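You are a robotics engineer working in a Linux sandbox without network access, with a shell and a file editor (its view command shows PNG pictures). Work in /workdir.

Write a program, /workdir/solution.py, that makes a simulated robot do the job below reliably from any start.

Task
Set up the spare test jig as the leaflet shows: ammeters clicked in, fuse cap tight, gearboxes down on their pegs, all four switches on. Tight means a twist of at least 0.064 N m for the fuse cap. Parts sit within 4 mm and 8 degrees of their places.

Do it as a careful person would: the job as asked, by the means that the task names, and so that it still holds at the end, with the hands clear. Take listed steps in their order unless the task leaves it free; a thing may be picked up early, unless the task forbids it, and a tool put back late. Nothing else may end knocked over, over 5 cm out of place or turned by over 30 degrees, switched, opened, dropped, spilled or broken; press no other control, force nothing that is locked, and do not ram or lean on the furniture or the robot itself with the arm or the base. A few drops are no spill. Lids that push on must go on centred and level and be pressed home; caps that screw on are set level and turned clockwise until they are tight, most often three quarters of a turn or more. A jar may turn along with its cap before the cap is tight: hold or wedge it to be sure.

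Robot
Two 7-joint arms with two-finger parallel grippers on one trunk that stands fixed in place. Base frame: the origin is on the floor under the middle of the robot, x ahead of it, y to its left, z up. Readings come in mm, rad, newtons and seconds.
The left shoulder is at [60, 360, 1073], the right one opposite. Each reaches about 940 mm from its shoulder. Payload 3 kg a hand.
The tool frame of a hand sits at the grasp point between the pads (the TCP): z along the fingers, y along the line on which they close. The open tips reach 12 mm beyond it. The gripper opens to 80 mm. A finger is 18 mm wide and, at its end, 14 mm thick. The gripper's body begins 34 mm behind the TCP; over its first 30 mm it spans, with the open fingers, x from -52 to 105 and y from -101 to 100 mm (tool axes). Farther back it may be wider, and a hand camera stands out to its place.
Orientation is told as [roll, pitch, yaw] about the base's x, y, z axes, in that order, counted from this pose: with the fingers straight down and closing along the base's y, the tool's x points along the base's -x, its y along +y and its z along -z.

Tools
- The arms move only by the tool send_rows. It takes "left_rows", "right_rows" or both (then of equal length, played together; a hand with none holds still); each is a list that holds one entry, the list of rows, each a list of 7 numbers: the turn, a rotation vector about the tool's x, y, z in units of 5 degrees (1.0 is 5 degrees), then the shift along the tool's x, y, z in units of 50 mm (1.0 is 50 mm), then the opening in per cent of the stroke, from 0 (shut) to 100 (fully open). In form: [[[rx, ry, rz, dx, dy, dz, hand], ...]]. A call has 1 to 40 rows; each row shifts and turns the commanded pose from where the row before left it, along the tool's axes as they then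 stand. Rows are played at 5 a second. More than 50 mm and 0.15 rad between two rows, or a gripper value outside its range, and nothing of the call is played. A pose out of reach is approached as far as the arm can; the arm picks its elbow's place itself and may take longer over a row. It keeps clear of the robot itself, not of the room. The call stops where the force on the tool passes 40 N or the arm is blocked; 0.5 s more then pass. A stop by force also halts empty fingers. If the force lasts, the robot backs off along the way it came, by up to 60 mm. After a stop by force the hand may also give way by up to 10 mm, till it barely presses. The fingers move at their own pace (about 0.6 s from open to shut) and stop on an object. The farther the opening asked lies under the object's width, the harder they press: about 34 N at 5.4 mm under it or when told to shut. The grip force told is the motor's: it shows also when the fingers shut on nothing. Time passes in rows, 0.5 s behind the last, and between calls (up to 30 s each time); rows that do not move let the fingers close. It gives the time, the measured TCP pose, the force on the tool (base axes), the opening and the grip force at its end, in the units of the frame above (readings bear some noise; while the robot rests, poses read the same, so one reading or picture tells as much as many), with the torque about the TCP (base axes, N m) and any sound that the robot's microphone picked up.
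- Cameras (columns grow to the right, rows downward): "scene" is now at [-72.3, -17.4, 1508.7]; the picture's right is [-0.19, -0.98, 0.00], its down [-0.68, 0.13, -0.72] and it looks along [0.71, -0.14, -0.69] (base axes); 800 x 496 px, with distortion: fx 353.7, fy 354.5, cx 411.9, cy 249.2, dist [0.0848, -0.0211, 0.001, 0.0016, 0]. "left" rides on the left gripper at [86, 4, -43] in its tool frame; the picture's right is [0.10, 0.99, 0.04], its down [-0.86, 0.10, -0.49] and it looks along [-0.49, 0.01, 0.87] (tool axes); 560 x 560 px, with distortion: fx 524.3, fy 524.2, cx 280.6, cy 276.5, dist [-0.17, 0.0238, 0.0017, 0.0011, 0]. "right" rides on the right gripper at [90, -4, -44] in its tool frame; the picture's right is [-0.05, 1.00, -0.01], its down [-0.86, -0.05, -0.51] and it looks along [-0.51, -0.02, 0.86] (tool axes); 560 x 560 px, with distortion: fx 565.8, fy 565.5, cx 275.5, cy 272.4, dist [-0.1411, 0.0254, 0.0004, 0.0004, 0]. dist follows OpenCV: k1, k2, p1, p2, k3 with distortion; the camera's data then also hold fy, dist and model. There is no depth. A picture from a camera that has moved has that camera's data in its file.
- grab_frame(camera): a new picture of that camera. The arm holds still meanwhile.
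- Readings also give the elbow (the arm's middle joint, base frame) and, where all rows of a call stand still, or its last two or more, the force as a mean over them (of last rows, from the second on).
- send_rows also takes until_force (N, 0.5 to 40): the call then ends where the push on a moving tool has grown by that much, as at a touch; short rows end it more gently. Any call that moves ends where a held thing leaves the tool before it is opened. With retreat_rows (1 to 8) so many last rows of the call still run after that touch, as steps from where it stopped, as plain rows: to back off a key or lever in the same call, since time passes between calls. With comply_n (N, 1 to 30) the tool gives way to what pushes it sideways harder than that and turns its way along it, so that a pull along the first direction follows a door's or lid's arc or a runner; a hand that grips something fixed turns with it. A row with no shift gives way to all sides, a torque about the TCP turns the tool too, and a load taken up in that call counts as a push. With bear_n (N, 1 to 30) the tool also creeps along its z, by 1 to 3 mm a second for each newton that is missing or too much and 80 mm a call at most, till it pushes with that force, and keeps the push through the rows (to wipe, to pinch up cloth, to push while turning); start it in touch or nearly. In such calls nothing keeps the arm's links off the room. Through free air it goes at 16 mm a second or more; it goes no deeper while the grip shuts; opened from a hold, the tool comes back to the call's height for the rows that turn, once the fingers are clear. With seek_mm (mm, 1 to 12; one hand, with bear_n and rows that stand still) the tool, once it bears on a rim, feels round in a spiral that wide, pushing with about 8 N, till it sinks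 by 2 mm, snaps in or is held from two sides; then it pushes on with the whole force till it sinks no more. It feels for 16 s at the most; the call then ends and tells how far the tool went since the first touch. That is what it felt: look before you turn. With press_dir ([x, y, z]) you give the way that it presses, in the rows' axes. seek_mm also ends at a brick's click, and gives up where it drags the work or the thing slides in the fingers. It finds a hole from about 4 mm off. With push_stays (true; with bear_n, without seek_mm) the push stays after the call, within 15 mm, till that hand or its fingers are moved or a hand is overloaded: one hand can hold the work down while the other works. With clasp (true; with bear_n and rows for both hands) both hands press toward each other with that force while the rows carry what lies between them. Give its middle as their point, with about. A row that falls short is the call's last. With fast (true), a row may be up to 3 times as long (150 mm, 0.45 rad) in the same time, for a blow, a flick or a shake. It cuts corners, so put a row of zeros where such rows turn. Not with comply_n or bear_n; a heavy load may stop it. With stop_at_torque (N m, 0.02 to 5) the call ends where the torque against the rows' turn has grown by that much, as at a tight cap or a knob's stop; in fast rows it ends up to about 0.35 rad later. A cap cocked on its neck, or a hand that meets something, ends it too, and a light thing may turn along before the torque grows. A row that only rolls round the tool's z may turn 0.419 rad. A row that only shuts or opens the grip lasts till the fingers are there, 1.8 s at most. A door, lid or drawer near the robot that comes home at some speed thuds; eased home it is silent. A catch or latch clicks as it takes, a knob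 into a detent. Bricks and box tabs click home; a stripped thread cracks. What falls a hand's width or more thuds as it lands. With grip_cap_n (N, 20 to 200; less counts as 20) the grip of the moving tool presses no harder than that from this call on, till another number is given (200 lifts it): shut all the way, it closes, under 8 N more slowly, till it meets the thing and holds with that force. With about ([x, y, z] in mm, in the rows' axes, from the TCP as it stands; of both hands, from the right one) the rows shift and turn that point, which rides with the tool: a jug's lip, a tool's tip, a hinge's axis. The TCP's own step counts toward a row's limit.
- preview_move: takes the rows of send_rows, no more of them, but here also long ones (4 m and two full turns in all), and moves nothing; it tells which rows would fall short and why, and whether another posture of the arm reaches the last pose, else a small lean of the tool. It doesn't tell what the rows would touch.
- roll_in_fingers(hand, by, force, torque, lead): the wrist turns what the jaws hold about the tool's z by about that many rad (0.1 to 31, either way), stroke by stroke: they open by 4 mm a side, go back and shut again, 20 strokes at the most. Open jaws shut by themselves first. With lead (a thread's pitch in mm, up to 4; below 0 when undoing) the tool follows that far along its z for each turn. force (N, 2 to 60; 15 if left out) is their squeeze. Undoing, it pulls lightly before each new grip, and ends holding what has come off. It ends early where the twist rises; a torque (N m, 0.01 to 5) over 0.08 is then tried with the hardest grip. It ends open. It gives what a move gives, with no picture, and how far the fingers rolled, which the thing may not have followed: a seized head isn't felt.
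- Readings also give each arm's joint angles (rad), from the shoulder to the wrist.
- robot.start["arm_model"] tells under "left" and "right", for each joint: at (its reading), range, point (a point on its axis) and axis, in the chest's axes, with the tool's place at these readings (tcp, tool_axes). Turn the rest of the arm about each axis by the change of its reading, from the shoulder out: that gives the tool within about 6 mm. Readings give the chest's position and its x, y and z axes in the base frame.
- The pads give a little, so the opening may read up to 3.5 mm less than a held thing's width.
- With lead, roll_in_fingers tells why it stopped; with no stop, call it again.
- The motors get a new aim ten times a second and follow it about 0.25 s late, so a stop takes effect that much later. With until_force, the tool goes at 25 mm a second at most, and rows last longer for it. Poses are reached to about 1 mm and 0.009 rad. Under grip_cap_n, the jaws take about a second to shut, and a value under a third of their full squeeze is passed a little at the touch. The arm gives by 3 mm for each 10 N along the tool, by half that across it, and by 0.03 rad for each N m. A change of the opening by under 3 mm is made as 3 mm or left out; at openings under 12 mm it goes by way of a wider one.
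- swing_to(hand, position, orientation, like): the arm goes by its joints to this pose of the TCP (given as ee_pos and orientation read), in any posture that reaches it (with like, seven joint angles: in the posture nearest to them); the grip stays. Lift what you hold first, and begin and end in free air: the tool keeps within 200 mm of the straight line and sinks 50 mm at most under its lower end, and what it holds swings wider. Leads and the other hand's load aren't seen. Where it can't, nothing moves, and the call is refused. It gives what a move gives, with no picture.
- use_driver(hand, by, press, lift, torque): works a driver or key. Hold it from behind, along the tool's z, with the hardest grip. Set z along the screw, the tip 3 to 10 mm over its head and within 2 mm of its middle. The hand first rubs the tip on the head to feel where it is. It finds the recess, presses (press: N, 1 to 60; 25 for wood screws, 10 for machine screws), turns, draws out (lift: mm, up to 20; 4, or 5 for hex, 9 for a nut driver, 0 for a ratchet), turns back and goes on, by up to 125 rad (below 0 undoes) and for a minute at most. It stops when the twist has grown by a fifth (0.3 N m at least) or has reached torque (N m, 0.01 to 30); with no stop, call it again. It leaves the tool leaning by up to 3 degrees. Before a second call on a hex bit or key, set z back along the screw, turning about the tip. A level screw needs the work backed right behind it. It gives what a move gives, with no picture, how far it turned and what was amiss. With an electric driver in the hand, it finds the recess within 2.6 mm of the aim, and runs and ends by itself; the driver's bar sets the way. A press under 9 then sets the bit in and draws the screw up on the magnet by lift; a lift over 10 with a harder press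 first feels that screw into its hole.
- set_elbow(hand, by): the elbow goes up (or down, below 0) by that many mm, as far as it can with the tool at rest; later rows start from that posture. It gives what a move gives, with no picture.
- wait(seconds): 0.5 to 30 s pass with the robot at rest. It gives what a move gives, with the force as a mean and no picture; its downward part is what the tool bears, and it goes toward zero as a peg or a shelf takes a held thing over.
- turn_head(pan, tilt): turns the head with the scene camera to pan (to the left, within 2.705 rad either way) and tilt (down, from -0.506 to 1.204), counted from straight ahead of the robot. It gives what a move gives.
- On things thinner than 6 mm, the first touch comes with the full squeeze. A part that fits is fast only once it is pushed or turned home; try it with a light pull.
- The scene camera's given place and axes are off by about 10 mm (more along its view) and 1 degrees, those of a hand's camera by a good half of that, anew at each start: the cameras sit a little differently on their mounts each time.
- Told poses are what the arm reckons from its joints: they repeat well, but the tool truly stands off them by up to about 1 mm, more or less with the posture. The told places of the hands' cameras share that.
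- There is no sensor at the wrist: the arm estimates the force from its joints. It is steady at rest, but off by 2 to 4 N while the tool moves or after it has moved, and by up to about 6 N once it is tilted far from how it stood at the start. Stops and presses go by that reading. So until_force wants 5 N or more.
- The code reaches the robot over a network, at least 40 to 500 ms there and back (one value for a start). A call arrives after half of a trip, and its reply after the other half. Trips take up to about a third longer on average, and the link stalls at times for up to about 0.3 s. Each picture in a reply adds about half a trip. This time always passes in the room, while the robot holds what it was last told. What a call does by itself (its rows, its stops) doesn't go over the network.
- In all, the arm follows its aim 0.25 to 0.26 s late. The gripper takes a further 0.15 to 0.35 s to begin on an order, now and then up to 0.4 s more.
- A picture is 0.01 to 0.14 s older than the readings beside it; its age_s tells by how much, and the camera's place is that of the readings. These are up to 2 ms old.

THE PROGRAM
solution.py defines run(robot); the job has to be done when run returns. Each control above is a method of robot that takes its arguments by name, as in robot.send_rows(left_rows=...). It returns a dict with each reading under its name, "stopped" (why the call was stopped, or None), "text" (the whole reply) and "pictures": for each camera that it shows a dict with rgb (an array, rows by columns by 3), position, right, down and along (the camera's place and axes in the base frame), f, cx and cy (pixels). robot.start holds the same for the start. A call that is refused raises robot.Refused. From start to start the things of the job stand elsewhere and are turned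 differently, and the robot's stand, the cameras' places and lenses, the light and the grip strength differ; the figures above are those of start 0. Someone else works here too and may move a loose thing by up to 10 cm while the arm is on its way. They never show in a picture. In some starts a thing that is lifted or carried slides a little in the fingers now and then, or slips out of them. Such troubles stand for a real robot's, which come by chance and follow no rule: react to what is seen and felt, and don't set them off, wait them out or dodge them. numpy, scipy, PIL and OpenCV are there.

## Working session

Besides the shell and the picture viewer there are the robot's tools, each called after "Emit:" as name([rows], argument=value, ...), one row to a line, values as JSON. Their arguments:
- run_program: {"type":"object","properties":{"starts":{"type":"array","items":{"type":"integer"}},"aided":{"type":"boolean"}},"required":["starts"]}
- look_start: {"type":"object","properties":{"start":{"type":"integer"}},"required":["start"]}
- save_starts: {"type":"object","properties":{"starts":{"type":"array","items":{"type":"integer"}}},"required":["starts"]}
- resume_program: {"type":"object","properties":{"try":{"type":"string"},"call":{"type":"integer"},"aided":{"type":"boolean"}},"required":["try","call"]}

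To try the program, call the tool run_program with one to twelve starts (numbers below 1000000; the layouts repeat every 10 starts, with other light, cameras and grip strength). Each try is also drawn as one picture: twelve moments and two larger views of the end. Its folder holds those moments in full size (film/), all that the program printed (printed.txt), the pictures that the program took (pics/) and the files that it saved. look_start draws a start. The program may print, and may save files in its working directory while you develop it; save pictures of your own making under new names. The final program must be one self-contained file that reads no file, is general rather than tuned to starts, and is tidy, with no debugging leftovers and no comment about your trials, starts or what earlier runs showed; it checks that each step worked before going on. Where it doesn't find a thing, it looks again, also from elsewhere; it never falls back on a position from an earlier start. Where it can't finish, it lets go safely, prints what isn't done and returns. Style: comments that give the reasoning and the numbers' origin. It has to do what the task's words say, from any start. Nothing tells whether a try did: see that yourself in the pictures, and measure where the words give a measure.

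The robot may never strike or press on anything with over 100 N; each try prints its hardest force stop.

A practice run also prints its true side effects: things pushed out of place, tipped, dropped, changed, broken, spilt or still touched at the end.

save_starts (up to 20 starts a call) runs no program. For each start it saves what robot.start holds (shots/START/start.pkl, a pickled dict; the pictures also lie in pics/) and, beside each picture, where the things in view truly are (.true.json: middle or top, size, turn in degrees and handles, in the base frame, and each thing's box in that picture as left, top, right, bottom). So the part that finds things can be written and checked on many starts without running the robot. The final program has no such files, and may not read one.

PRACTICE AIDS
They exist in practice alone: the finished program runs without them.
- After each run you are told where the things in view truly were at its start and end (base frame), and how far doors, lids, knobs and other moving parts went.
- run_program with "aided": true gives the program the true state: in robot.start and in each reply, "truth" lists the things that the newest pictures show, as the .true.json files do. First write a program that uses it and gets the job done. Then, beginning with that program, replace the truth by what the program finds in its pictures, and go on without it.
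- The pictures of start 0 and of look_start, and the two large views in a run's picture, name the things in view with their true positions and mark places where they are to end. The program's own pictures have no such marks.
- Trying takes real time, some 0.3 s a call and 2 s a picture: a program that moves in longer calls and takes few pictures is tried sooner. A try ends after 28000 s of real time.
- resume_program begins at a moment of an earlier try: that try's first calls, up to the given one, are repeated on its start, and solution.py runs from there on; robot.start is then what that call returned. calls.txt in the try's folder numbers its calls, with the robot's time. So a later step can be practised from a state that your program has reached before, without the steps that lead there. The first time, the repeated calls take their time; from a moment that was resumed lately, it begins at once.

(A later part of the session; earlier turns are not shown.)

```bash
cd /workdir && cat src/46_finding.py src/47_kinds.py
```

```text
# ---------------------------------------------------------------------------
# Finding the other things: first where on the bench, then how they lie.
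# ---------------------------------------------------------------------------

def darkness(look):
    return np.minimum(ramp(look[..., 0], 0.8, 0.45), ramp(look[..., 1], 0.3, 0.12))


def yellowness(look):
    return ramp(look[..., 1], 0.1, 0.3)


class Plan:
    """The bench from above, in the jig's axes, as the views together show it at one height."""

    CELL = 4.0
    XS, YS = np.arange(-600, 620, CELL), np.arange(-140, 480, CELL)

    def __init__(self, jig, views, height, hiders):
        self.jig, self.views = jig, views
        self.places = np.stack(grid(self.XS, self.YS, [0]), 1)
        self.spots = apply(jig.T, self.places + height * EZ)
        self.seen = [np.nonzero(view.sees(self.spots, hiders))[0] for view in views]

    def hide(self, boxes):
        self.seen = [seen[~boxes.screen(view.eye, self.spots[seen])] for view, seen in zip(self.views, self.seen)]

    def map(self, picture_of, unseen=0.0):
        """The mean, over the views that see a spot, of a picture made from each view."""
        total, count = np.full(len(self.spots), 0.2 * unseen), np.full(len(self.spots), 0.2)
        for view, seen in zip(self.views, self.seen):
            total[seen] += sample(picture_of(view), view.project(self.spots[seen]))
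            count[seen] += 1
        return np.float32(total / count).reshape(len(self.XS), -1)

    def best_place(self, evidence, pattern, yaws):
        """Where a pattern, given as weights over its own x and y, gathers the most evidence."""
        offsets = np.stack(np.meshgrid(*[np.arange(-66, 67) * self.CELL] * 2, indexing="ij"), -1)
        best = (-np.inf, None)
        for axes in turn(EZ, yaws):
            weights = np.float32(pattern(*np.moveaxis(offsets @ axes[:2, :2], -1, 0)))
            gathered = cv2.filter2D(evidence, -1, weights, borderType=cv2.BORDER_CONSTANT).ravel()
            if gathered.max() > best[0]:
                best = (gathered.max(), self.jig.T @ shift(self.places[gathered.argmax()]) @ axes)
        return best


def fit_on_bench(solids, scale, T, views, reaches, hiders):
    """fit_pose for a thing that stands flat on the bench."""
    T, matches = fit_pose(Shape(solids, scale, 6.0), T, views, reaches, hiders, (T, np.diag([0, 0, 1e4, 1e9, 1e9, 0])))
    return T, agreement(matches, 2)[0]


def find_leaflet(plan, hiders):
    """Boxes round the leaflet, a white board that leans back by 30 degrees; found by its foot."""
    rise = cv2.Sobel(plan.map(lambda view: view.look[..., 0], 1.0), -1, 1, 0) / 8
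    evidence = np.float32(ramp(rise, -0.01, 0.05) * (plan.YS > 255 * plan.jig.scale))
    half, (_, T) = max(((half, plan.best_place(evidence, lambda x, y: (abs(x) < half) * np.exp(-(y / 3) ** 2),
                                               np.arange(-16, 16.1, 1))) for half in (195, 210, 225)),
                       key=lambda found: found[1][0])
    fits = [(fit_on_bench([("white", slab(-w, w, (0, 2), (2, 2), (0.7 * w + 2, 1.22 * w), (0.7 * w, 1.22 * w)))],
                          1, T, plan.views, (16, 8, 4), hiders), w) for w in half + np.array([-10, -5, 0, 5, 10])]
    (T, share), w = max(fits, key=lambda fit: fit[0][1])
    boxes = (Boxes.spanning([(-w - 3, w + 3, 0, 30, 0, 1.45 * w)]).at(T @ turn(EX, -30))
             + Boxes.spanning([(-w, w, 60, 200, 0, 100)]).at(T))
    return boxes if share > 0.25 else None


def find_holder(plan, hiders):
    """Boxes round the meter holder: a wooden board, with dark grooves that tell its way round."""
    scale = plan.jig.scale
    wood = plan.map(lambda view: np.minimum(yellowness(view.look), ramp(view.look[..., 2], 0.06, 0.2)))
    _, T = plan.best_place(wood, lambda x, y: (abs(x) < 85 * scale) & (abs(y) < 125 * scale), np.arange(-90, 90, 3))
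    T, share = fit_on_bench([("wood", block(*holder_spans()[0]))], scale, T, plan.views, (8, 4, 2), hiders)

    def groove_brightness(T):
        grooves = apply(T, scale * np.stack(grid(np.arange(-80, 81, 5), HOLDER_GROOVES, [21]), 1))
        return np.median(np.concatenate([sample(view.look[..., 0], view.project(grooves[view.sees(grooves, hiders)]))
                                         for view in plan.views] + [[1]]))

    T = min((T, T @ turn(EZ, 180)), key=groove_brightness)
    return Boxes.spanning(holder_spans(), scale).at(T) if share > 0.25 else Boxes()


def find_tray(plan):
    """A box round the black gearbox tray: about 145 x 245 mm, with its ribs 14 mm high."""
    black = plan.map(lambda view: np.maximum(darkness(view.look), np.minimum(yellowness(view.look), 0)))
    gathered, T = plan.best_place(black, lambda x, y: (abs(x) < 72) & (abs(y) < 122), np.arange(-90, 90, 3))
    return Boxes.spanning([(-76, 76, -132, 132, 0, 6)]).at(T) if gathered > 300 else Boxes()


class Sketches:
    """How a shape looks from all round: per direction, pairs of probes on either side of its outline.

    They rate thousands of poses at once, and from farther off than the edges can.
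    """

    PAIRS = 56

    def __init__(self, shape, centre, spread):
        rng = np.random.default_rng(0)
        z, around = np.linspace(-0.996, 0.996, 240), np.arange(240) * np.pi * (3 - np.sqrt(5))
        self.directions = np.c_[np.sqrt(1 - z * z) * np.cos(around), np.sqrt(1 - z * z) * np.sin(around), z]
        self.centre = centre
        probes, looks = [], []
        for eye in centre + 400 * self.directions:
            index, outward, _ = shape.outline(eye)
            lengths = np.cumsum(shape.weights[index])
            pick = np.searchsorted(lengths, (np.arange(self.PAIRS) + 0.5) / self.PAIRS * lengths[-1])
            inner, outer = spread * rng.uniform(0.15, 1, (2, self.PAIRS, 1))
            for _ in range(4):  # an inner probe that falls off a thin piece moves back toward the outline
                pairs = shape.points[index[pick]] + outward[pick] * [-inner, outer]
                hits = shape.cast(eye, pairs.reshape(-1, 3))
                material = np.where(np.isfinite(hits.min(1)), shape.material[hits.argmin(1)], 0).reshape(2, -1)
                inner[material[0] != shape.material[shape.solid[index[pick]]]] /= 2.5
            probes.append(pairs.reshape(-1, 3))
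            looks.append(LOOK_TABLE[material])
        self.probes, looks = np.float32(probes), np.array(looks)
        self.inside, steps = looks[:, 0], looks[:, 0] - looks[:, 1]
        self.steps, self.clear = np.float32(unit(steps)), norm(steps, axis=2) > 0.2

    def rate(self, poses, views):
        """1 for a pose at which every view shows the right colours and steps; 0 or less for none."""
        total = 0
        for view in views:
            k = ((apply(inverse(poses), view.eye) - self.centre) @ self.directions.T).argmax(1)
            M = np.float32(inverse(view.pose) @ poses)
            q = self.probes[k] @ np.swapaxes(M[:, :3, :3], 1, 2) + M[:, None, :3, 3]
            look = sample(view.look, q[..., :2] / q[..., 2:] * np.float32(view.focal) + np.float32(view.centre), np.nan)
            inside, step = look[:, :self.PAIRS], look[:, :self.PAIRS] - look[:, self.PAIRS:]
            contrast = np.where(self.clear[k], np.clip(np.einsum("npc,npc->np", step, self.steps[k]) / 0.15, -1, 1),
                                np.minimum(abs(step) @ np.float32([4, 4, 4]), 0.6))
            colour = np.clip(1.6 - abs(inside - self.inside[k]) @ np.float32([1.6, 2, 2]), -1, 1)
            total += np.nan_to_num(0.65 * contrast + 0.35 * colour).mean(1)
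        return total / len(views)


def best_views(views, place, size, hiders, count=4):
    """The views that show the most of a place's surroundings, from sides as unlike as can be."""
    spots = place + size * np.stack(grid((-1, 0, 1), (-1, 0, 1), (0, 0.5)), 1)
    merits = np.array([view.sees(spots, hiders).mean() - norm(view.eye - place) / 3000 for view in views])
    sights, chosen = np.array([view.eye - place for view in views]), []
    usable = merits > max(0.2, merits.max() - 0.4)
    while usable.any() and len(chosen) < count:
        k = np.where(usable, merits, -np.inf).argmax()
        chosen.append(views[k])
        usable[k] = False
        merits -= 0.25 * np.maximum(1 - angle_between(sights, sights[k]) / 40, 0)
    return chosen


def settle(kind, T, views, hiders, prior=None):
    """The pose pulled onto the edges, and how sure it is: the mean of the edges' and the sketches' verdicts."""
    T, matches = fit_pose(kind.shape, T, views, (5, 3, 2, 1.2), hiders, prior)
    return T, (agreement(matches, 0.9)[0] + kind.sketches.rate(T[None], views)[0]) / 2


def narrow_in(kind, poses, views, hiders, doubt, finalists=4):
    """From many guesses to the best pose, by random trials that narrow in. doubt(poses) is taken off their rating."""
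    for width, keep in zip((1, 0.7, 0.5, 0.35, 0.2, 0), finalists + np.array([44, 32, 20, 12, 6, 0])):
        rating, leaders = kind.sketches.rate(poses, views) - doubt(poses), []
        if width == 0.5 and rating.max() < 0.2:
            return poses[0], 0
        while len(leaders) < keep and np.isfinite(rating.max()):
            leaders.append(poses[rating.argmax()])
            rating[kind.difference(poses, leaders[-1]) < 0.25 * kind.size] = -np.inf
        steps = kind.rng.normal(size=(len(leaders), 800 // keep, 6)) * width * np.repeat([0.12 * kind.size, 0.14], 3)
        steps[:, 0] = 0
        poses = nudged(np.array(leaders)[:, None] @ shift(kind.centre), steps).reshape(-1, 4, 4) @ shift(-kind.centre)

    def best_of(fits):
        return max(fits, key=lambda fit: fit[1] - doubt(fit[0][None])[0])

    best = best_of([settle(kind, T, views, hiders) for T in leaders])
    T, sure = best_of([best] + [settle(kind, best[0] @ twin, views, hiders) for twin in kind.twins])
    return T, sure - doubt(T[None])[0]


def search_pose(kind, place, views, floor, known):
    """How a part of this kind lies near a place, on or above the floor and outside the known boxes."""
    rng, count = kind.rng, 3000
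    tilts = pose(rotation(rng.normal(size=(count, 3)) * rng.choice([0.03, 0.3, 0.6], (count, 1))))
    poses = tilts @ turn(EZ, rng.uniform(0, 360, count)) @ rng.choice(kind.rests, count) @ shift(-kind.centre)
    poses[:, :2, 3] += place[:2] + rng.normal(size=(count, 2)) * kind.size * 0.25
    poses[:, 2, 3] += floor - kind.lowest(poses) + rng.choice([0, 0, 3, 6, 6, 12, 18, 26], count)
    neighbours = known.near(place, 2 * kind.size)

    def doubt(poses):
        overlap = np.maximum(floor - kind.lowest(poses), -kind.boxes.at(poses).gap(neighbours, 0))
        return np.clip(overlap - 4, 0, 20) / 50

    return narrow_in(kind, poses, views, known, doubt)


def find_parts(kind, wanted, jig, views, known, lookalike, floor):
    """Poses of up to `wanted` parts. `known` are boxes round all else, `lookalike` those of a thing of their colour."""
    plan = Plan(jig, views, floor + kind.level * kind.scale, known)
    pictures = {view: kind.evidence(view) for view in views}
    ruled_out = lookalike.grown([6, 6, 60]).screen(jig.point(0, 0, 1e6), plan.spots) | (plan.places[:, 1] < -72)
    ceiling = np.float32(np.where(ruled_out, -0.1, 1)).reshape(len(plan.XS), -1)
    found, untried = [], jig.covers(plan.spots) == (floor > 0)
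    for _ in range(4 * wanted + 8):
        patch = cv2.GaussianBlur(np.minimum(plan.map(pictures.get, -0.3), ceiling), (0, 0), 0.3 * kind.size / plan.CELL)
        # A patch counts less where it runs on to two opposite sides, as a shadow along an edge does.
        steps = np.round(apply(turn(EZ, np.arange(0, 180, 15)), 1.5 * kind.size / plan.CELL * EX)[:, :2]).astype(int)
        runs_on = np.max([np.roll(patch, step, (0, 1)) + np.roll(patch, -step, (0, 1)) for step in steps], 0) / 2
        merit = np.where(untried, (patch - 0.8 * runs_on).ravel(), 0)
        if len(found) == wanted or merit.max() < 0.25:
            break
        place = plan.spots[merit.argmax()]
        untried &= norm(plan.spots - place, axis=1) > 0.6 * kind.size
        chosen = best_views(views, place, 0.7 * kind.size, known)
        T, sure = search_pose(kind, place, chosen, jig.bench + floor, known) if len(chosen) > 1 else (None, 0)
        note("  seed", kind.name, plan.places[merit.argmax()][:2], merit.max(), sure)  #DEV
        if sure > kind.sure_enough:
            found.append(T)
            known += kind.boxes.at(T)
            plan.hide(kind.boxes.at(T).grown(2))
    return found


# ---------------------------------------------------------------------------
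# The three kinds of part: how each lies, is held and is seated.
# ---------------------------------------------------------------------------

class Grasps:
    """Tool poses in a part's axes, with the part's width there and a cost for a poor hold.

    `entries` are the poses at which the fingers shut; a part that lies askew between them then
    turns flat to the pads, which gives `poses`.
    """

    def __init__(self, poses, widths, costs, openings=None, entries=None):
        self.poses, self.widths, self.costs = poses, widths, costs
        self.openings = np.minimum(widths + 10, STROKE) if openings is None else openings
        self.entries = poses if entries is None else entries

    def __len__(self):
        return len(self.poses)

    def __getitem__(self, index):
        return Grasps(*(field[index] for field in (self.poses, self.widths, self.costs, self.openings, self.entries)))

    def spun(self, spins):
        grasps = self[np.tile(np.arange(len(self)), len(spins))]
        grasps.poses = grasps.entries = np.repeat(spins, len(self), 0) @ grasps.poses
        return grasps


class Kind:
    """What the subclasses give, in model measures:

    spans: boxes round the part.  level: the height at which it shows best from above.
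    rests: its usual ways to lie.  stands: the ways to put it down.
    twin_turns: turns under which it looks much the same.
    holds: rows of closing axis, width, grasp point and cost; each is taken from all round that axis.
    skews: how far askew (degrees about the tool's x and z) a makeshift grasp may be.
    least_cover: the least area of it that each pad must meet.  push_line: x and y of its pins' middle.
    hover: how high over its seat it clears the jig.
    sure_enough: the rating from which a fit is believed; chance fits to shadows stay under it.
    """

    spins = np.eye(4)[None]  # turns that leave the part as it is
    passable = True  # big enough for two hands at once

    def __init__(self, scale):
        self.scale, self.rng = scale, np.random.default_rng(0)
        self.shape = Shape(self.solids(), scale, 2.5)
        self.boxes = Boxes.spanning(self.spans, scale)
        corners = np.concatenate([corners for _, corners in self.shape.solids])
        self.hull = corners[ConvexHull(corners).vertices]
        self.centre = (corners.min(0) + corners.max(0)) / 2
        self.size = np.ptp(corners, axis=0).max() / 2
        self.marks = np.stack(grid(*zip(corners.min(0), corners.max(0))), 1)
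        self.twins = [turn(axis, degrees, np.multiply(about, scale)) for axis, degrees, about in self.twin_turns]
        self.sketches = Sketches(self.shape, self.centre, 0.2 * self.size + 1)
        self.patch = self.size ** 2 / 130  # the area that each point of the skin stands for
        self.skin = Shape([("black", block(*span)) for span in self.spans], scale, 50).skin(self.patch)
        self.grasps = self.all_grasps()

    def all_grasps(self):
        angles, rolls = grid(np.arange(0, 360, 10), (0, 180))
        poses = [shift(np.multiply(point, self.scale)) @ turn(axis, angles) @ frame(np.roll(axis, 1), np.roll(axis, 2))
                 @ turn(EZ, rolls) for axis, _, point, _ in self.holds]
        widths, costs = (np.repeat([hold[k] for hold in self.holds], len(angles)) for k in (1, 3))
        grasps = Grasps(np.concatenate(poses), widths * self.scale, costs)
        camera = CAMERA_CASE.at(USUAL_MOUNT).grown(4)
        room = (HAND_BODY + camera).at(grasps.poses).gap(self.boxes) - 2
        for back in (0, 15, 30):
            room = np.minimum(room, finger_boxes(grasps.openings).at(grasps.poses @ shift(-back * EZ)).gap(self.boxes))
        return grasps[room > 1]

    def makeshifts(self, T, promising):
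        """Grasps for a part at T that lies in a tight or far place: askew, with the tips only, barely open.

        promising(tool poses) weeds out the hopeless ones early.
        """
        count = 60000
        neat = self.grasps.spun(self.spins)
        neat = neat[self.rng.choice(np.nonzero((T @ neat.poses)[:, 2, 2] < -0.3)[0], count)]
        poses = neat.poses @ shift(self.rng.uniform([-5, 0, -13], [5, 0, 2], (count, 3)))
        skews = self.rng.uniform(-1, 1, (count, 2)) * self.rng.choice([0.3, 1, 1], (count, 2))
        entries = poses @ pose(rotation(np.insert(np.radians(self.skews) * skews, 1, 0, 1)))
        costs = neat.costs + 1 + 5 * (skews ** 2).sum(1)
        order = np.argsort(costs + self.rng.uniform(0, 8, count))
        order = order[promising(T @ entries[order])][:6000]
        points, normals, _ = self.skin
        grasps = Grasps(poses, neat.widths, costs, None, entries)[order]
        covered = np.zeros(len(grasps))
        for some in np.array_split(np.arange(len(grasps)), 8):
            x, y, z = np.moveaxis(apply(inverse(grasps.poses[some]), points), -1, 0)
            facing = grasps.poses[some, :3, 1] @ normals.T
            gripped = (abs(x) < 8) & (z > -8) & (z < 10) & (abs(y * facing - grasps.widths[some, None] / 2) < 1.6)
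            x, y, z = np.moveaxis(apply(inverse(grasps.entries[some]), points), -1, 0)
            gripped &= (abs(x) < 8) & (z > -8) & (z < 10)
            covered[some] = self.patch * np.minimum(*[(gripped & (side * facing > 0.9)).sum(1) for side in (1, -1)])
            # The shanks stand back from the pads, so they leave the part more room.
            passed = np.where((abs(x) < 10.5) & (z < 12.5), np.interp(z, (-16, -15, -9, -8), (6, 2, 2, 0)), 200)
            high, low = (y - passed).max(1), (y + passed).min(1)
            grasps.entries[some] = grasps.entries[some] @ shift(np.outer(high + low, EY / 2))
            grasps.openings[some] = high - low
        clearance = np.minimum(self.rng.uniform(4, 10, len(grasps)), STROKE - grasps.openings)
        grasps.openings += clearance
        grasps.costs += 8 * self.least_cover / (covered + 1) + 8 / np.maximum(clearance, 1)
        grasps = grasps[(covered > self.least_cover) & (clearance > 3.5)]
        return grasps[(HAND_BODY.at(grasps.entries).gap(self.boxes) > 3)
                      & (finger_boxes(grasps.widths).at(grasps.poses).gap(self.boxes) > -2)]

    def awkwardness(self, grasps):
        """A push into the seat twists the part in the fingers the more, the farther they are off its line."""
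        return norm(grasps.poses[:, :2, 3] - np.multiply(self.push_line, self.scale), axis=1) / 6

    def lowest(self, T):
        return (T[..., 2, :3] @ self.hull.T).min(-1) + T[..., 2, 3]

    def difference(self, A, B):
        """How far (mm) the part's corners lie apart between two poses, on average."""
        return norm(apply(A, self.marks) - apply(B, self.marks), axis=-1).mean(-1)


class Ammeter(Kind):
    name, solids, level, sure_enough = "ammeter", staticmethod(ammeter_solids), 26, 0.57
    spans = [(-32, 32, -14.6, 13.4, 0, 58.2), (-11.5, 11.5, -2, 2, -13.7, 0)]
    rests, stands = turn(EX, [90, 90, 90, -90, -90, 0]), turn(EX, [90, -90])
    twin_turns = [(EY, degrees, (0, 0, 28)) for degrees in (90, 180, 270)]
    holds = ([(EX, 64, (0, y, z), abs(y) / 12) for y in (-14, -6, -0.5, 5, 12) for z in (11, 22, 34, 46)]
             + [(EY, 28, (x, -0.6, z), 0.3 + abs(x) / 30) for x in (-20, 0, 20) for z in (11, 28, 44, 52)]
             + [(EZ, 58.2, (x, y, 29.1), 1) for x in (-23, 23) for y in (-6, 5)]
             + [(EZ, 58.2, (x, y, 29.1), 2) for x in (-20, 0, 20) for y in (-15.5, 15.5)])
    skews, least_cover, push_line, hover = (22, 20), 35, (0, 0), 18

    @staticmethod
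    def seats(jig):
        return [jig.at(x, SOCKET_Y, SOCKET_TOP + 0.7) for x in BAYS]

    @staticmethod
    def evidence(view):
        """Black from behind; from the front colourless and full of print."""
        bright = view.look[..., 0]
        busy = cv2.blur(np.minimum(abs(bright - cv2.blur(bright, (7, 7))), 0.05), (21, 21))
        return np.maximum(darkness(view.look), np.minimum(ramp(busy, 0.008, 0.024), -yellowness(view.look)))


class Cap(Kind):
    name, solids, level, sure_enough = "fuse cap", staticmethod(cap_solids), 14, 0.62
    spans = [(-10.3, 10.3, -2, 2, 0, 14.7), (-2, 2, -10.3, 10.3, 0, 14.7), (-8, 8, -8, 8, 0, 14.6),
             (-5, 5, -5, 5, -7.9, 0), (-2.4, 2.4, -2.4, 2.4, -22.3, -7.9)]
    rests, stands = turn(EX, [90, 90, 70, 180]), turn(EX, [90])
    twin_turns = [(axis, degrees, (0, 0, 7)) for axis in (EX, EY) for degrees in (90, -90)] + [(EX, 180, (0, 0, 7))]
    holds = ([(EX, 20.7, (0, y, z), cost + (z != 9)) for y, cost in ((0, 0), (4.5, 0.5), (7, 1.5)) for z in (2, 9, 15)]
             + [(EZ, 37, (0, y, -3.8), 2) for y in (0, 4)])
    spins = turn(EZ, np.arange(0, 360, 10))
    skews, least_cover, push_line, hover, passable = (25, 30), 17, (0, 0), 26, False

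    def __init__(self, scale):
        super().__init__(scale)
        self.marks *= EZ  # it is round: only its axis counts

    @staticmethod
    def seats(jig):
        return [jig.at(*NECK, NECK_TOP + 3)]

    @staticmethod
    def evidence(view):
        return darkness(view.look)


class Gearbox(Kind):
    name, solids, level, sure_enough = "gearbox", staticmethod(gearbox_solids), 45, 0.5
    spans = [(-13.1, 13.1, -8.3, 47, 0, 35), (-14, 14, -8.3, 54.2, 35, 66), (-13.6, 13.6, -26, 44, 66, 76),
             (-17.4, 12, -26, -8.3, 2, 66), (-17.4, 12, -38, -26, 7.2, 71.6), (-17.4, 12, -54.4, -38, 15, 63),
             (12, 22.6, -27.9, -8, 48, 64.5), (14, 19.4, -6.5, 12, 51.5, 69.7)]
    rests, stands = turn(EY, [0, 0, 0, 0, 90, -90]), turn(EY, [0, 0, -90])
    twin_turns = [(EZ, 180, (0, 0, 0))]
    holds = ([(EX, 28, (0, y, z), cost) for y, z, cost in ((27, 54, 0), (27, 61, 0.3), (38, 48, 0.7), (40, 58, 1))]
             + [(EX, 26.2, (0, y, z), 0.5) for y, z in ((34, 24), (32, 13), (8, 13))]
             + [(EX, 29.4, (-2.7, y, z), 3) for y, z in ((-42, 50), (-41, 38), (-34, 28))]
             + [(EZ, 64.4, (x, -37, 39.4), 4) for x in (-8, 8)])
    skews, least_cover, push_line, hover = (38, 40), 60, (0, 16), 40

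    @staticmethod
    def seats(jig):
        return [jig.at(x, PEGS_Y[0] + 0.6, 70.2) for x in BAYS]

    @staticmethod
    def evidence(view):
        return yellowness(view.look)


class Part:
    def __init__(self, kind, T):
        self.kind, self.T = kind, T
        self.seat = None  # the number of its seat, once it is in
        self.failed_tools = []  # tool poses at which picking it up didn't work
        self.tries = 0  # how often it has been fetched
        self.handlings = 0  # handovers and tries at a seat since it last lay on the bench

    def grudge(self, tools):
        """A cost for tool poses like those that failed, so that the next try differs."""
        return sum(10 * np.maximum(1 - distance / 30 - angle / 60, 0)
                   for distance, angle in (apart(tools, failed) for failed in self.failed_tools))

    @property
    def middle(self):
        return apply(self.T, self.kind.centre)
```

```bash
cd /workdir && cat src/50_hand.py
```

```text
# ---------------------------------------------------------------------------
# Moving: one hand with its arm and camera.
# ---------------------------------------------------------------------------

STAND_OFF = 50.0  # a hand comes and goes straight along its fingers over this length


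class Setback(Exception):
    """A step didn't work; the caller looks again and tries anew."""


class Hand:
    def __init__(self, cell, name):
        self.cell, self.name = cell, name
        start = cell.robot.start
        self.arm = Kinematics(start["arm_model"][name], start["chest position"])
        self.camera = Camera()
        self.told_mounts = [inverse(self.tool) @ told_pose(start["pictures"][name])]
        self.opening = min(self.width, STROKE)
        self.load = None  # the part in the fingers
        self.load_pose = None  # its pose in tool axes
        self.load_cost = 0.0  # and how poor the hold on it is
        # Beside the head camera's view of the bench and out of the other arm's way.
        self.rest = pose(TOOL_DOWN, self.arm.shoulder + [320, self.arm.side * 200, 50])

    @property
    def other(self):
        return next(hand for hand in self.cell.hands if hand is not self)

    def reading(self, what):
        return np.array(self.cell.readings[f"{self.name}_{what}"], float)

    @property
    def tool(self):
        return pose(Rotation.from_euler("xyz", self.reading("orientation")).as_matrix() @ TOOL_DOWN,
                    self.reading("ee_pos"))

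    @property
    def joints(self):
        return self.reading("joint angles")

    @property
    def width(self):
        return float(self.reading("gripper_width"))

    @property
    def force(self):
        return self.reading("contact_force")

    @property
    def downward(self):
        return (-self.tool[2, :3]).tolist()

    @property
    def grasp(self):
        return Grasps(inverse(self.load_pose)[None], np.array([self.width]), np.array([self.load_cost]))

    @property
    def told_mount(self):
        mean = np.mean(self.told_mounts, 0)
        return frame(mean[:3, 2], mean[:3, 0], mean[:3, 3])

    @property
    def mount(self):
        """The camera's pose in tool axes."""
        return self.told_mount @ self.camera.correction

    @property
    def body(self):
        """The hand without its fingers, in tool axes."""
        return HAND_BODY + CAMERA_CASE.at(self.mount)

    def boxes(self):
        """The hand as it is now, with its load, in tool axes."""
        boxes = finger_boxes(self.width) + self.body
        return boxes + self.load.kind.boxes.at(self.load_pose) if self.load else boxes

    def room_taken(self):
        return self.boxes().at(self.tool) + self.arm.link_boxes(self.joints)

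    def effort(self, paths, openings, obstacles):
        """How awkward it is to work along short paths (n x steps x 4 x 4); inf where it can't be done.

        It adds up the arm's strain and the lack of room, and also gives the posture at the first step.
        """
        cost, postures = np.zeros(len(paths)), np.zeros((len(paths), 7))
        openings, places = np.broadcast_to(openings, cost.shape), paths[..., :3, 3].reshape(-1, 3)
        cost[(self.arm.slack(paths) < 2).any(1)] = np.inf
        if not np.isfinite(cost).any():
            return cost, postures
        middle, extent = places.mean(0), norm(np.ptp(places, axis=0))

        def charge(gap, least, easy):
            return np.where(gap < least, np.inf, 3 * (np.maximum(easy - gap, 0) / (easy - least)) ** 2)

        for step in range(paths.shape[1]):
            weight = 0.1 if step else 1
            ok = np.isfinite(cost)
            cost[ok] += weight * charge(finger_boxes(openings[ok]).at(paths[ok, step]).gap(
                obstacles.near(middle, extent + 90), 5), 1, 5)
            ok = np.isfinite(cost)
            cost[ok] += weight * charge(self.body.at(paths[ok, step]).gap(obstacles.near(middle, extent + 200), 15), 3, 15)
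            ok = np.isfinite(cost)
            q, strain = self.arm.solve(paths[ok, step], postures[ok] if step else None, 20)
            cost[ok] += weight * (strain + charge(self.arm.link_boxes(q).gap(obstacles), 10, 40))
            if not step:
                postures[ok] = q
        return cost, postures

    # -- rows ---------------------------------------------------------------

    def play(self, rows, **options):
        return self.cell.call("send_rows", **{self.name + "_rows": [rows]}, **options)

    def glide(self, *path, start=None, step=40.0, step_angle=0.12, **options):
        """Move in straight lines through the poses. Gives why it stopped, or None.

        Rows count from the pose last commanded. That is taken to be the measured one, which takes
        out the arm's errors as it goes; where the hand is held off its aim, `start` tells it.
        """
        rows, T = [], self.tool if start is None else start
        for goal in path:
            spin, way = rotation_vector(inverse(T) @ goal), goal[:3, 3] - T[:3, 3]
            count = int(max(norm(way) / step, norm(spin) / step_angle)) + 1
            for k in range(count):
                R = T[:3, :3] @ rotation(spin * k / count)
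                rows.append(np.r_[np.degrees(spin) / count / 5, way @ R / count / 50,
                                  100 * self.opening / STROKE].tolist())
            T = goal
        for first in range(0, len(rows), 40):
            stopped = self.play(rows[first:first + 40], **options)["stopped"]
            if stopped:
                return stopped
        return None

    def hold_still(self, rows=1, **options):
        return self.play([[0, 0, 0, 0, 0, 0, 100 * self.opening / STROKE]] * rows, **options)

    def grip(self, opening, **options):
        self.opening = float(np.clip(opening, 0, STROKE))
        self.hold_still(**options)

    def settle_at(self, T, tolerance=0.35):
        """Friction leaves the TCP, or the load's foot, up to 1 mm off; small further shifts take that out."""
        point = self.load_pose[:3, 3] if self.load else np.zeros(3)
        for share in (1, 0.7, 0.5):
            miss = apply(T, point) - apply(self.tool, point)
            if norm(miss) < tolerance:
                break
            self.glide(shift(share * miss) @ self.tool)

    # -- taking and letting go ----------------------------------------------

    def reach_in(self, T):
        """Bring the fingers to a pose along their length; if they run into something they come out again."""
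        entry = self.tool
        stopped = (self.glide(T @ shift(-STAND_OFF * EZ), step=15, step_angle=0.06)
                   or self.glide(T, step=5, until_force=9))
        note("  reach", stopped, (inverse(T) @ self.tool)[:3, 3], apart(T, self.tool)[1], self.force)  #DEV
        if apart(self.tool, T)[0] > 4:
            self.glide(entry, step=10)
            raise Setback("the fingers met something on the way in")
        if not stopped:
            self.settle_at(T, 0.6)

    def take(self, part, grasp, tolerance=9.0):
        """Shut the fingers; they have the part if they stop at about its width."""
        self.grip(0)
        note("  shut", self.width, grasp.widths, self.reading("gripper_force"), self.force)  #DEV
        if abs(self.width - grasp.widths) > tolerance:
            self.grip(grasp.openings)
            self.glide(self.tool @ shift(-STAND_OFF * EZ), step=12)
            raise Setback(f"the fingers didn't get the {part.kind.name} properly")
        self.load, self.load_cost = part, grasp.costs
        self.load_pose = inverse(self.tool) @ part.T @ grasp.entries @ inverse(grasp.poses)

    def check_load(self):
        if self.load and self.width < 3:
            part, self.load = self.load, None
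            self.cell.parts.remove(part)
            raise Setback(f"the {part.kind.name} slipped out of the fingers")

    def lift_clear(self):
        """Rise by the straight way that leaves the most room, drawing in where the arm is stretched."""
        T, obstacles = self.tool, self.cell.obstacles()
        inward = unit((self.arm.shoulder - T[:3, 3]) * [1, 1, 0])
        ways = 65 * unit([EZ, EZ - T[:3, 2], -T[:3, 2], EZ + 0.3 * inward, *(EZ + 0.4 * np.r_[T[:3, :2].T, -T[:3, :2].T])])
        paths = shift(ways[:, None] * np.linspace(0.1, 1, 7)[:, None]) @ T
        merit = self.boxes().at(paths).gap(obstacles, 10).sum(1) + np.minimum(self.arm.slack(paths), 20).sum(1) / 4
        if self.glide(*paths[merit.argmax(), [0, 1, -1]], step=10):
            self.check_load()
            raise Setback("something held the hand down")

    def let_go(self):
        self.grip(self.width + 10)
        self.load = None
        self.glide(self.tool @ shift(-STAND_OFF * EZ), step=10)

    # -- free air -----------------------------------------------------------

    def room_at(self, q, obstacles):
        """Least gap between the obstacles and this arm with hand and load, for postures q."""
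        return (self.boxes().at(self.arm.forward(q)[0]) + self.arm.link_boxes(q)).gap(obstacles)

    def load_depth(self, q):
        """How far behind the row of switches the load would be."""
        if not self.load:
            return np.full(len(q), np.inf)
        return apply(inverse(self.cell.jig.T) @ self.arm.forward(q)[0] @ self.load_pose, self.load.kind.centre)[:, 1]

    def route(self, start, goal, obstacles):
        """Postures that lead clear from start to goal by straight swings of the joints, or None.

        The stations are both ends raised or drawn back and some high places; legs are checked lazily.
        """
        ends = self.arm.forward(np.array([start, goal]))[0]
        nodes = [start, goal]
        for T, q in zip(ends, (start, goal)):
            inward = unit((self.arm.shoulder - T[:3, 3]) * [1, 1, 0])
            moves = [-60 * T[:3, 2], -140 * T[:3, 2], 70 * EZ, 120 * EZ + 60 * inward, 200 * EZ + 150 * inward,
                     100 * EZ + 150 * self.arm.side * EY]
            found, strain = self.arm.solve(shift(moves) @ T, q)
            nodes += list(found[np.isfinite(strain)])
        rest = self.arm.solve(self.rest)[0][0]
        nodes = np.array(nodes + [rest, (2 * rest + start + goal) / 4])
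        lengths = abs(nodes[:, None] - nodes).max(2) + 0.6
        # 25 mm all along, except that near an end the gap may shrink to what it is there.
        needs = np.r_[np.minimum(self.room_at(nodes[:2], obstacles) - 2, 25), np.full(len(nodes) - 2, 25.0)]
        # A load stays over the bench, so that nothing can fall to the floor.
        least_depth = min(20, *(self.load_depth(nodes[:2]) - 15))
        checked = set()
        while True:
            total, before = dijkstra(lengths, indices=0, return_predecessors=True)
            if not np.isfinite(total[1]):
                return None
            order = [1]
            while order[0]:
                order.insert(0, before[order[0]])
            for a, b in zip(order, order[1:]):
                if (a, b) in checked:
                    continue
                q = np.linspace(nodes[a], nodes[b], int(lengths[a, b] * 20))
                need = np.minimum(needs[a] + 80 * abs(q - q[0]).max(1), needs[b] + 80 * abs(q - q[-1]).max(1))
                if (self.room_at(q, obstacles) < np.minimum(need, 25)).any():
                    lengths[a, b] = lengths[b, a] = np.inf
                lengths[a, b] += max(least_depth - self.load_depth(q).min(), 0) / 10
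                checked.add((a, b))
                break
            else:
                return nodes[order]

    def swing(self, q, splits=3):
        """Swing the joints straight to q. Gives why it stopped, or None.

        swing_to takes a way of its own if the tool would stray 200 mm from the straight line or sink
        50 mm under its ends; such a swing goes in halves, so that the way stays the one that was checked.
        """
        tools = self.arm.forward(np.linspace(self.joints, q, 12))[0]
        places, T = tools[:, :3, 3], tools[-1]
        line = np.linspace(places[0], places[-1], len(places))
        if norm(places - line, axis=1).max() < 180 and places[:, 2].min() > line[:, 2].min() - 40:
            orientation = Rotation.from_matrix(T[:3, :3] @ TOOL_DOWN).as_euler("xyz")
            with suppress(self.cell.robot.Refused):
                return self.cell.call("swing_to", hand=self.name, position=T[:3, 3].tolist(),
                                      orientation=orientation.tolist(), like=q.tolist())["stopped"]
        if not splits:
            return "the robot finds no way"
        return self.swing((self.joints + q) / 2, splits - 1) or self.swing(q, splits - 1)

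    def travel(self, T, near=None):
        """Go through free air to the pose T, in a posture like `near`. An idle other hand makes way."""
        goal, strain = self.arm.solve(T, self.joints if near is None else near, 0.15 if near is None else 3.0)
        if not np.isfinite(strain[0]):
            raise Setback("a pose is out of reach")

        def way(least):
            if self.room_at(goal[0], self.other.room_taken()) > least:
                return self.route(self.joints, goal[0], self.cell.obstacles() + self.other.room_taken())
            return None

        if self.other.load or self.other.resting or T is self.rest:
            stations = way(8)
        elif (stations := way(28)) is None:
            self.other.park()
            stations = way(8)
        if stations is None:
            raise Setback("no clear way to a pose")
        for q in stations[1:]:
            stopped = self.swing(q)
            self.check_load()
            if stopped:
                raise Setback(f"stopped on the way: {stopped}")
        distance, angle = apart(self.tool, T)
        if distance > 6 or angle > 3:
            raise Setback("the arm fell short of a pose")

    @property
    def resting(self):
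        return apart(self.tool, self.rest)[0] < 20

    def park(self):
        if not self.resting:
            self.travel(self.rest)

    # -- pictures -----------------------------------------------------------

    def snap(self):
        picture = self.cell.robot.grab_frame(camera=self.name)["pictures"][self.name]
        self.told_mounts.append(inverse(self.tool) @ told_pose(picture))
        fingers = [finger_boxes(hand.width).grown(2).at(hand.tool) for hand in self.cell.hands]
        other = self.other
        return View(picture, self.camera,
                    fingers[0] + fingers[1] + other.body.grown(3).at(other.tool) + other.arm.link_boxes(other.joints))

    def look_at(self, target, distance, bearing, dip, unlike=(), part=None):
        """A picture of the target from as near the wished side as the arm gets with a free sight.

        bearing is the direction of view about z and dip its slope, in degrees. It keeps away from
        the directions of the views in `unlike` and from those in which `part` is partly hidden.
        Gives None if there is no such place.
        """
        bearings, dips, distances, rolls = grid(bearing + np.arange(-75, 76, 15), np.arange(10, 86, 7.5),
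                                                distance * np.array([0.85, 1, 1.25, 1.6]), (-40, 0, 40))
        sights = turn(EZ, bearings) @ turn(EY, dips)
        along = sights[:, :3, 0]
        cameras = frame(along, sights[:, :3, 1], target - along * distances[:, None]) @ turn(EZ, rolls)
        wished = (turn(EZ, bearing) @ turn(EY, dip))[:3, 0]
        cost = (12 * np.arccos(np.clip(along @ wished, -1, 1)) + 10 * abs(np.log(distances / distance))
                + abs(rolls) / 20 + abs(bearings - bearing) / 60)
        for view in unlike:
            cost += 30 * np.maximum(0.6 - np.arccos(np.clip(along @ unit(target - view.eye), -1, 1)), 0)
        tools = cameras @ inverse(self.mount)
        obstacles = self.cell.obstacles() + self.other.room_taken().grown(30 if self.other.load else 0)
        hiders = self.cell.fixtures() + self.other.body.at(self.other.tool) + self.other.arm.link_boxes(self.other.joints)
        for length in np.unique(distances):
            beam = Boxes.spanning([(-8, 8, -8, 8, 0, length - 45)]).at(cameras[distances == length])
            cost[distances == length] += 15 * (beam.gap(hiders, 1) < 0)
        if part:
            hiders += self.cell.things(part) + finger_boxes(self.other.width + 2).at(self.other.tool)
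            spots = apply(part.T, (part.kind.skin[0][::12] * 4 + part.kind.centre) / 5)
            sights, which = np.unique(along.round(6), axis=0, return_inverse=True)
            cost += 20 * np.array([hiders.screen(target - distance * sight, spots).mean() for sight in sights])[which.ravel()]
        q, strain = self.arm.solve(tools, self.joints)
        best = np.argsort(cost + strain)[:200]
        best = best[np.isfinite(strain[best])]
        for k in best[self.room_at(q[best], obstacles) > 30][:3]:
            try:
                self.travel(tools[k], q[k])
                return self.snap()
            except Setback:
                continue
        return None
```

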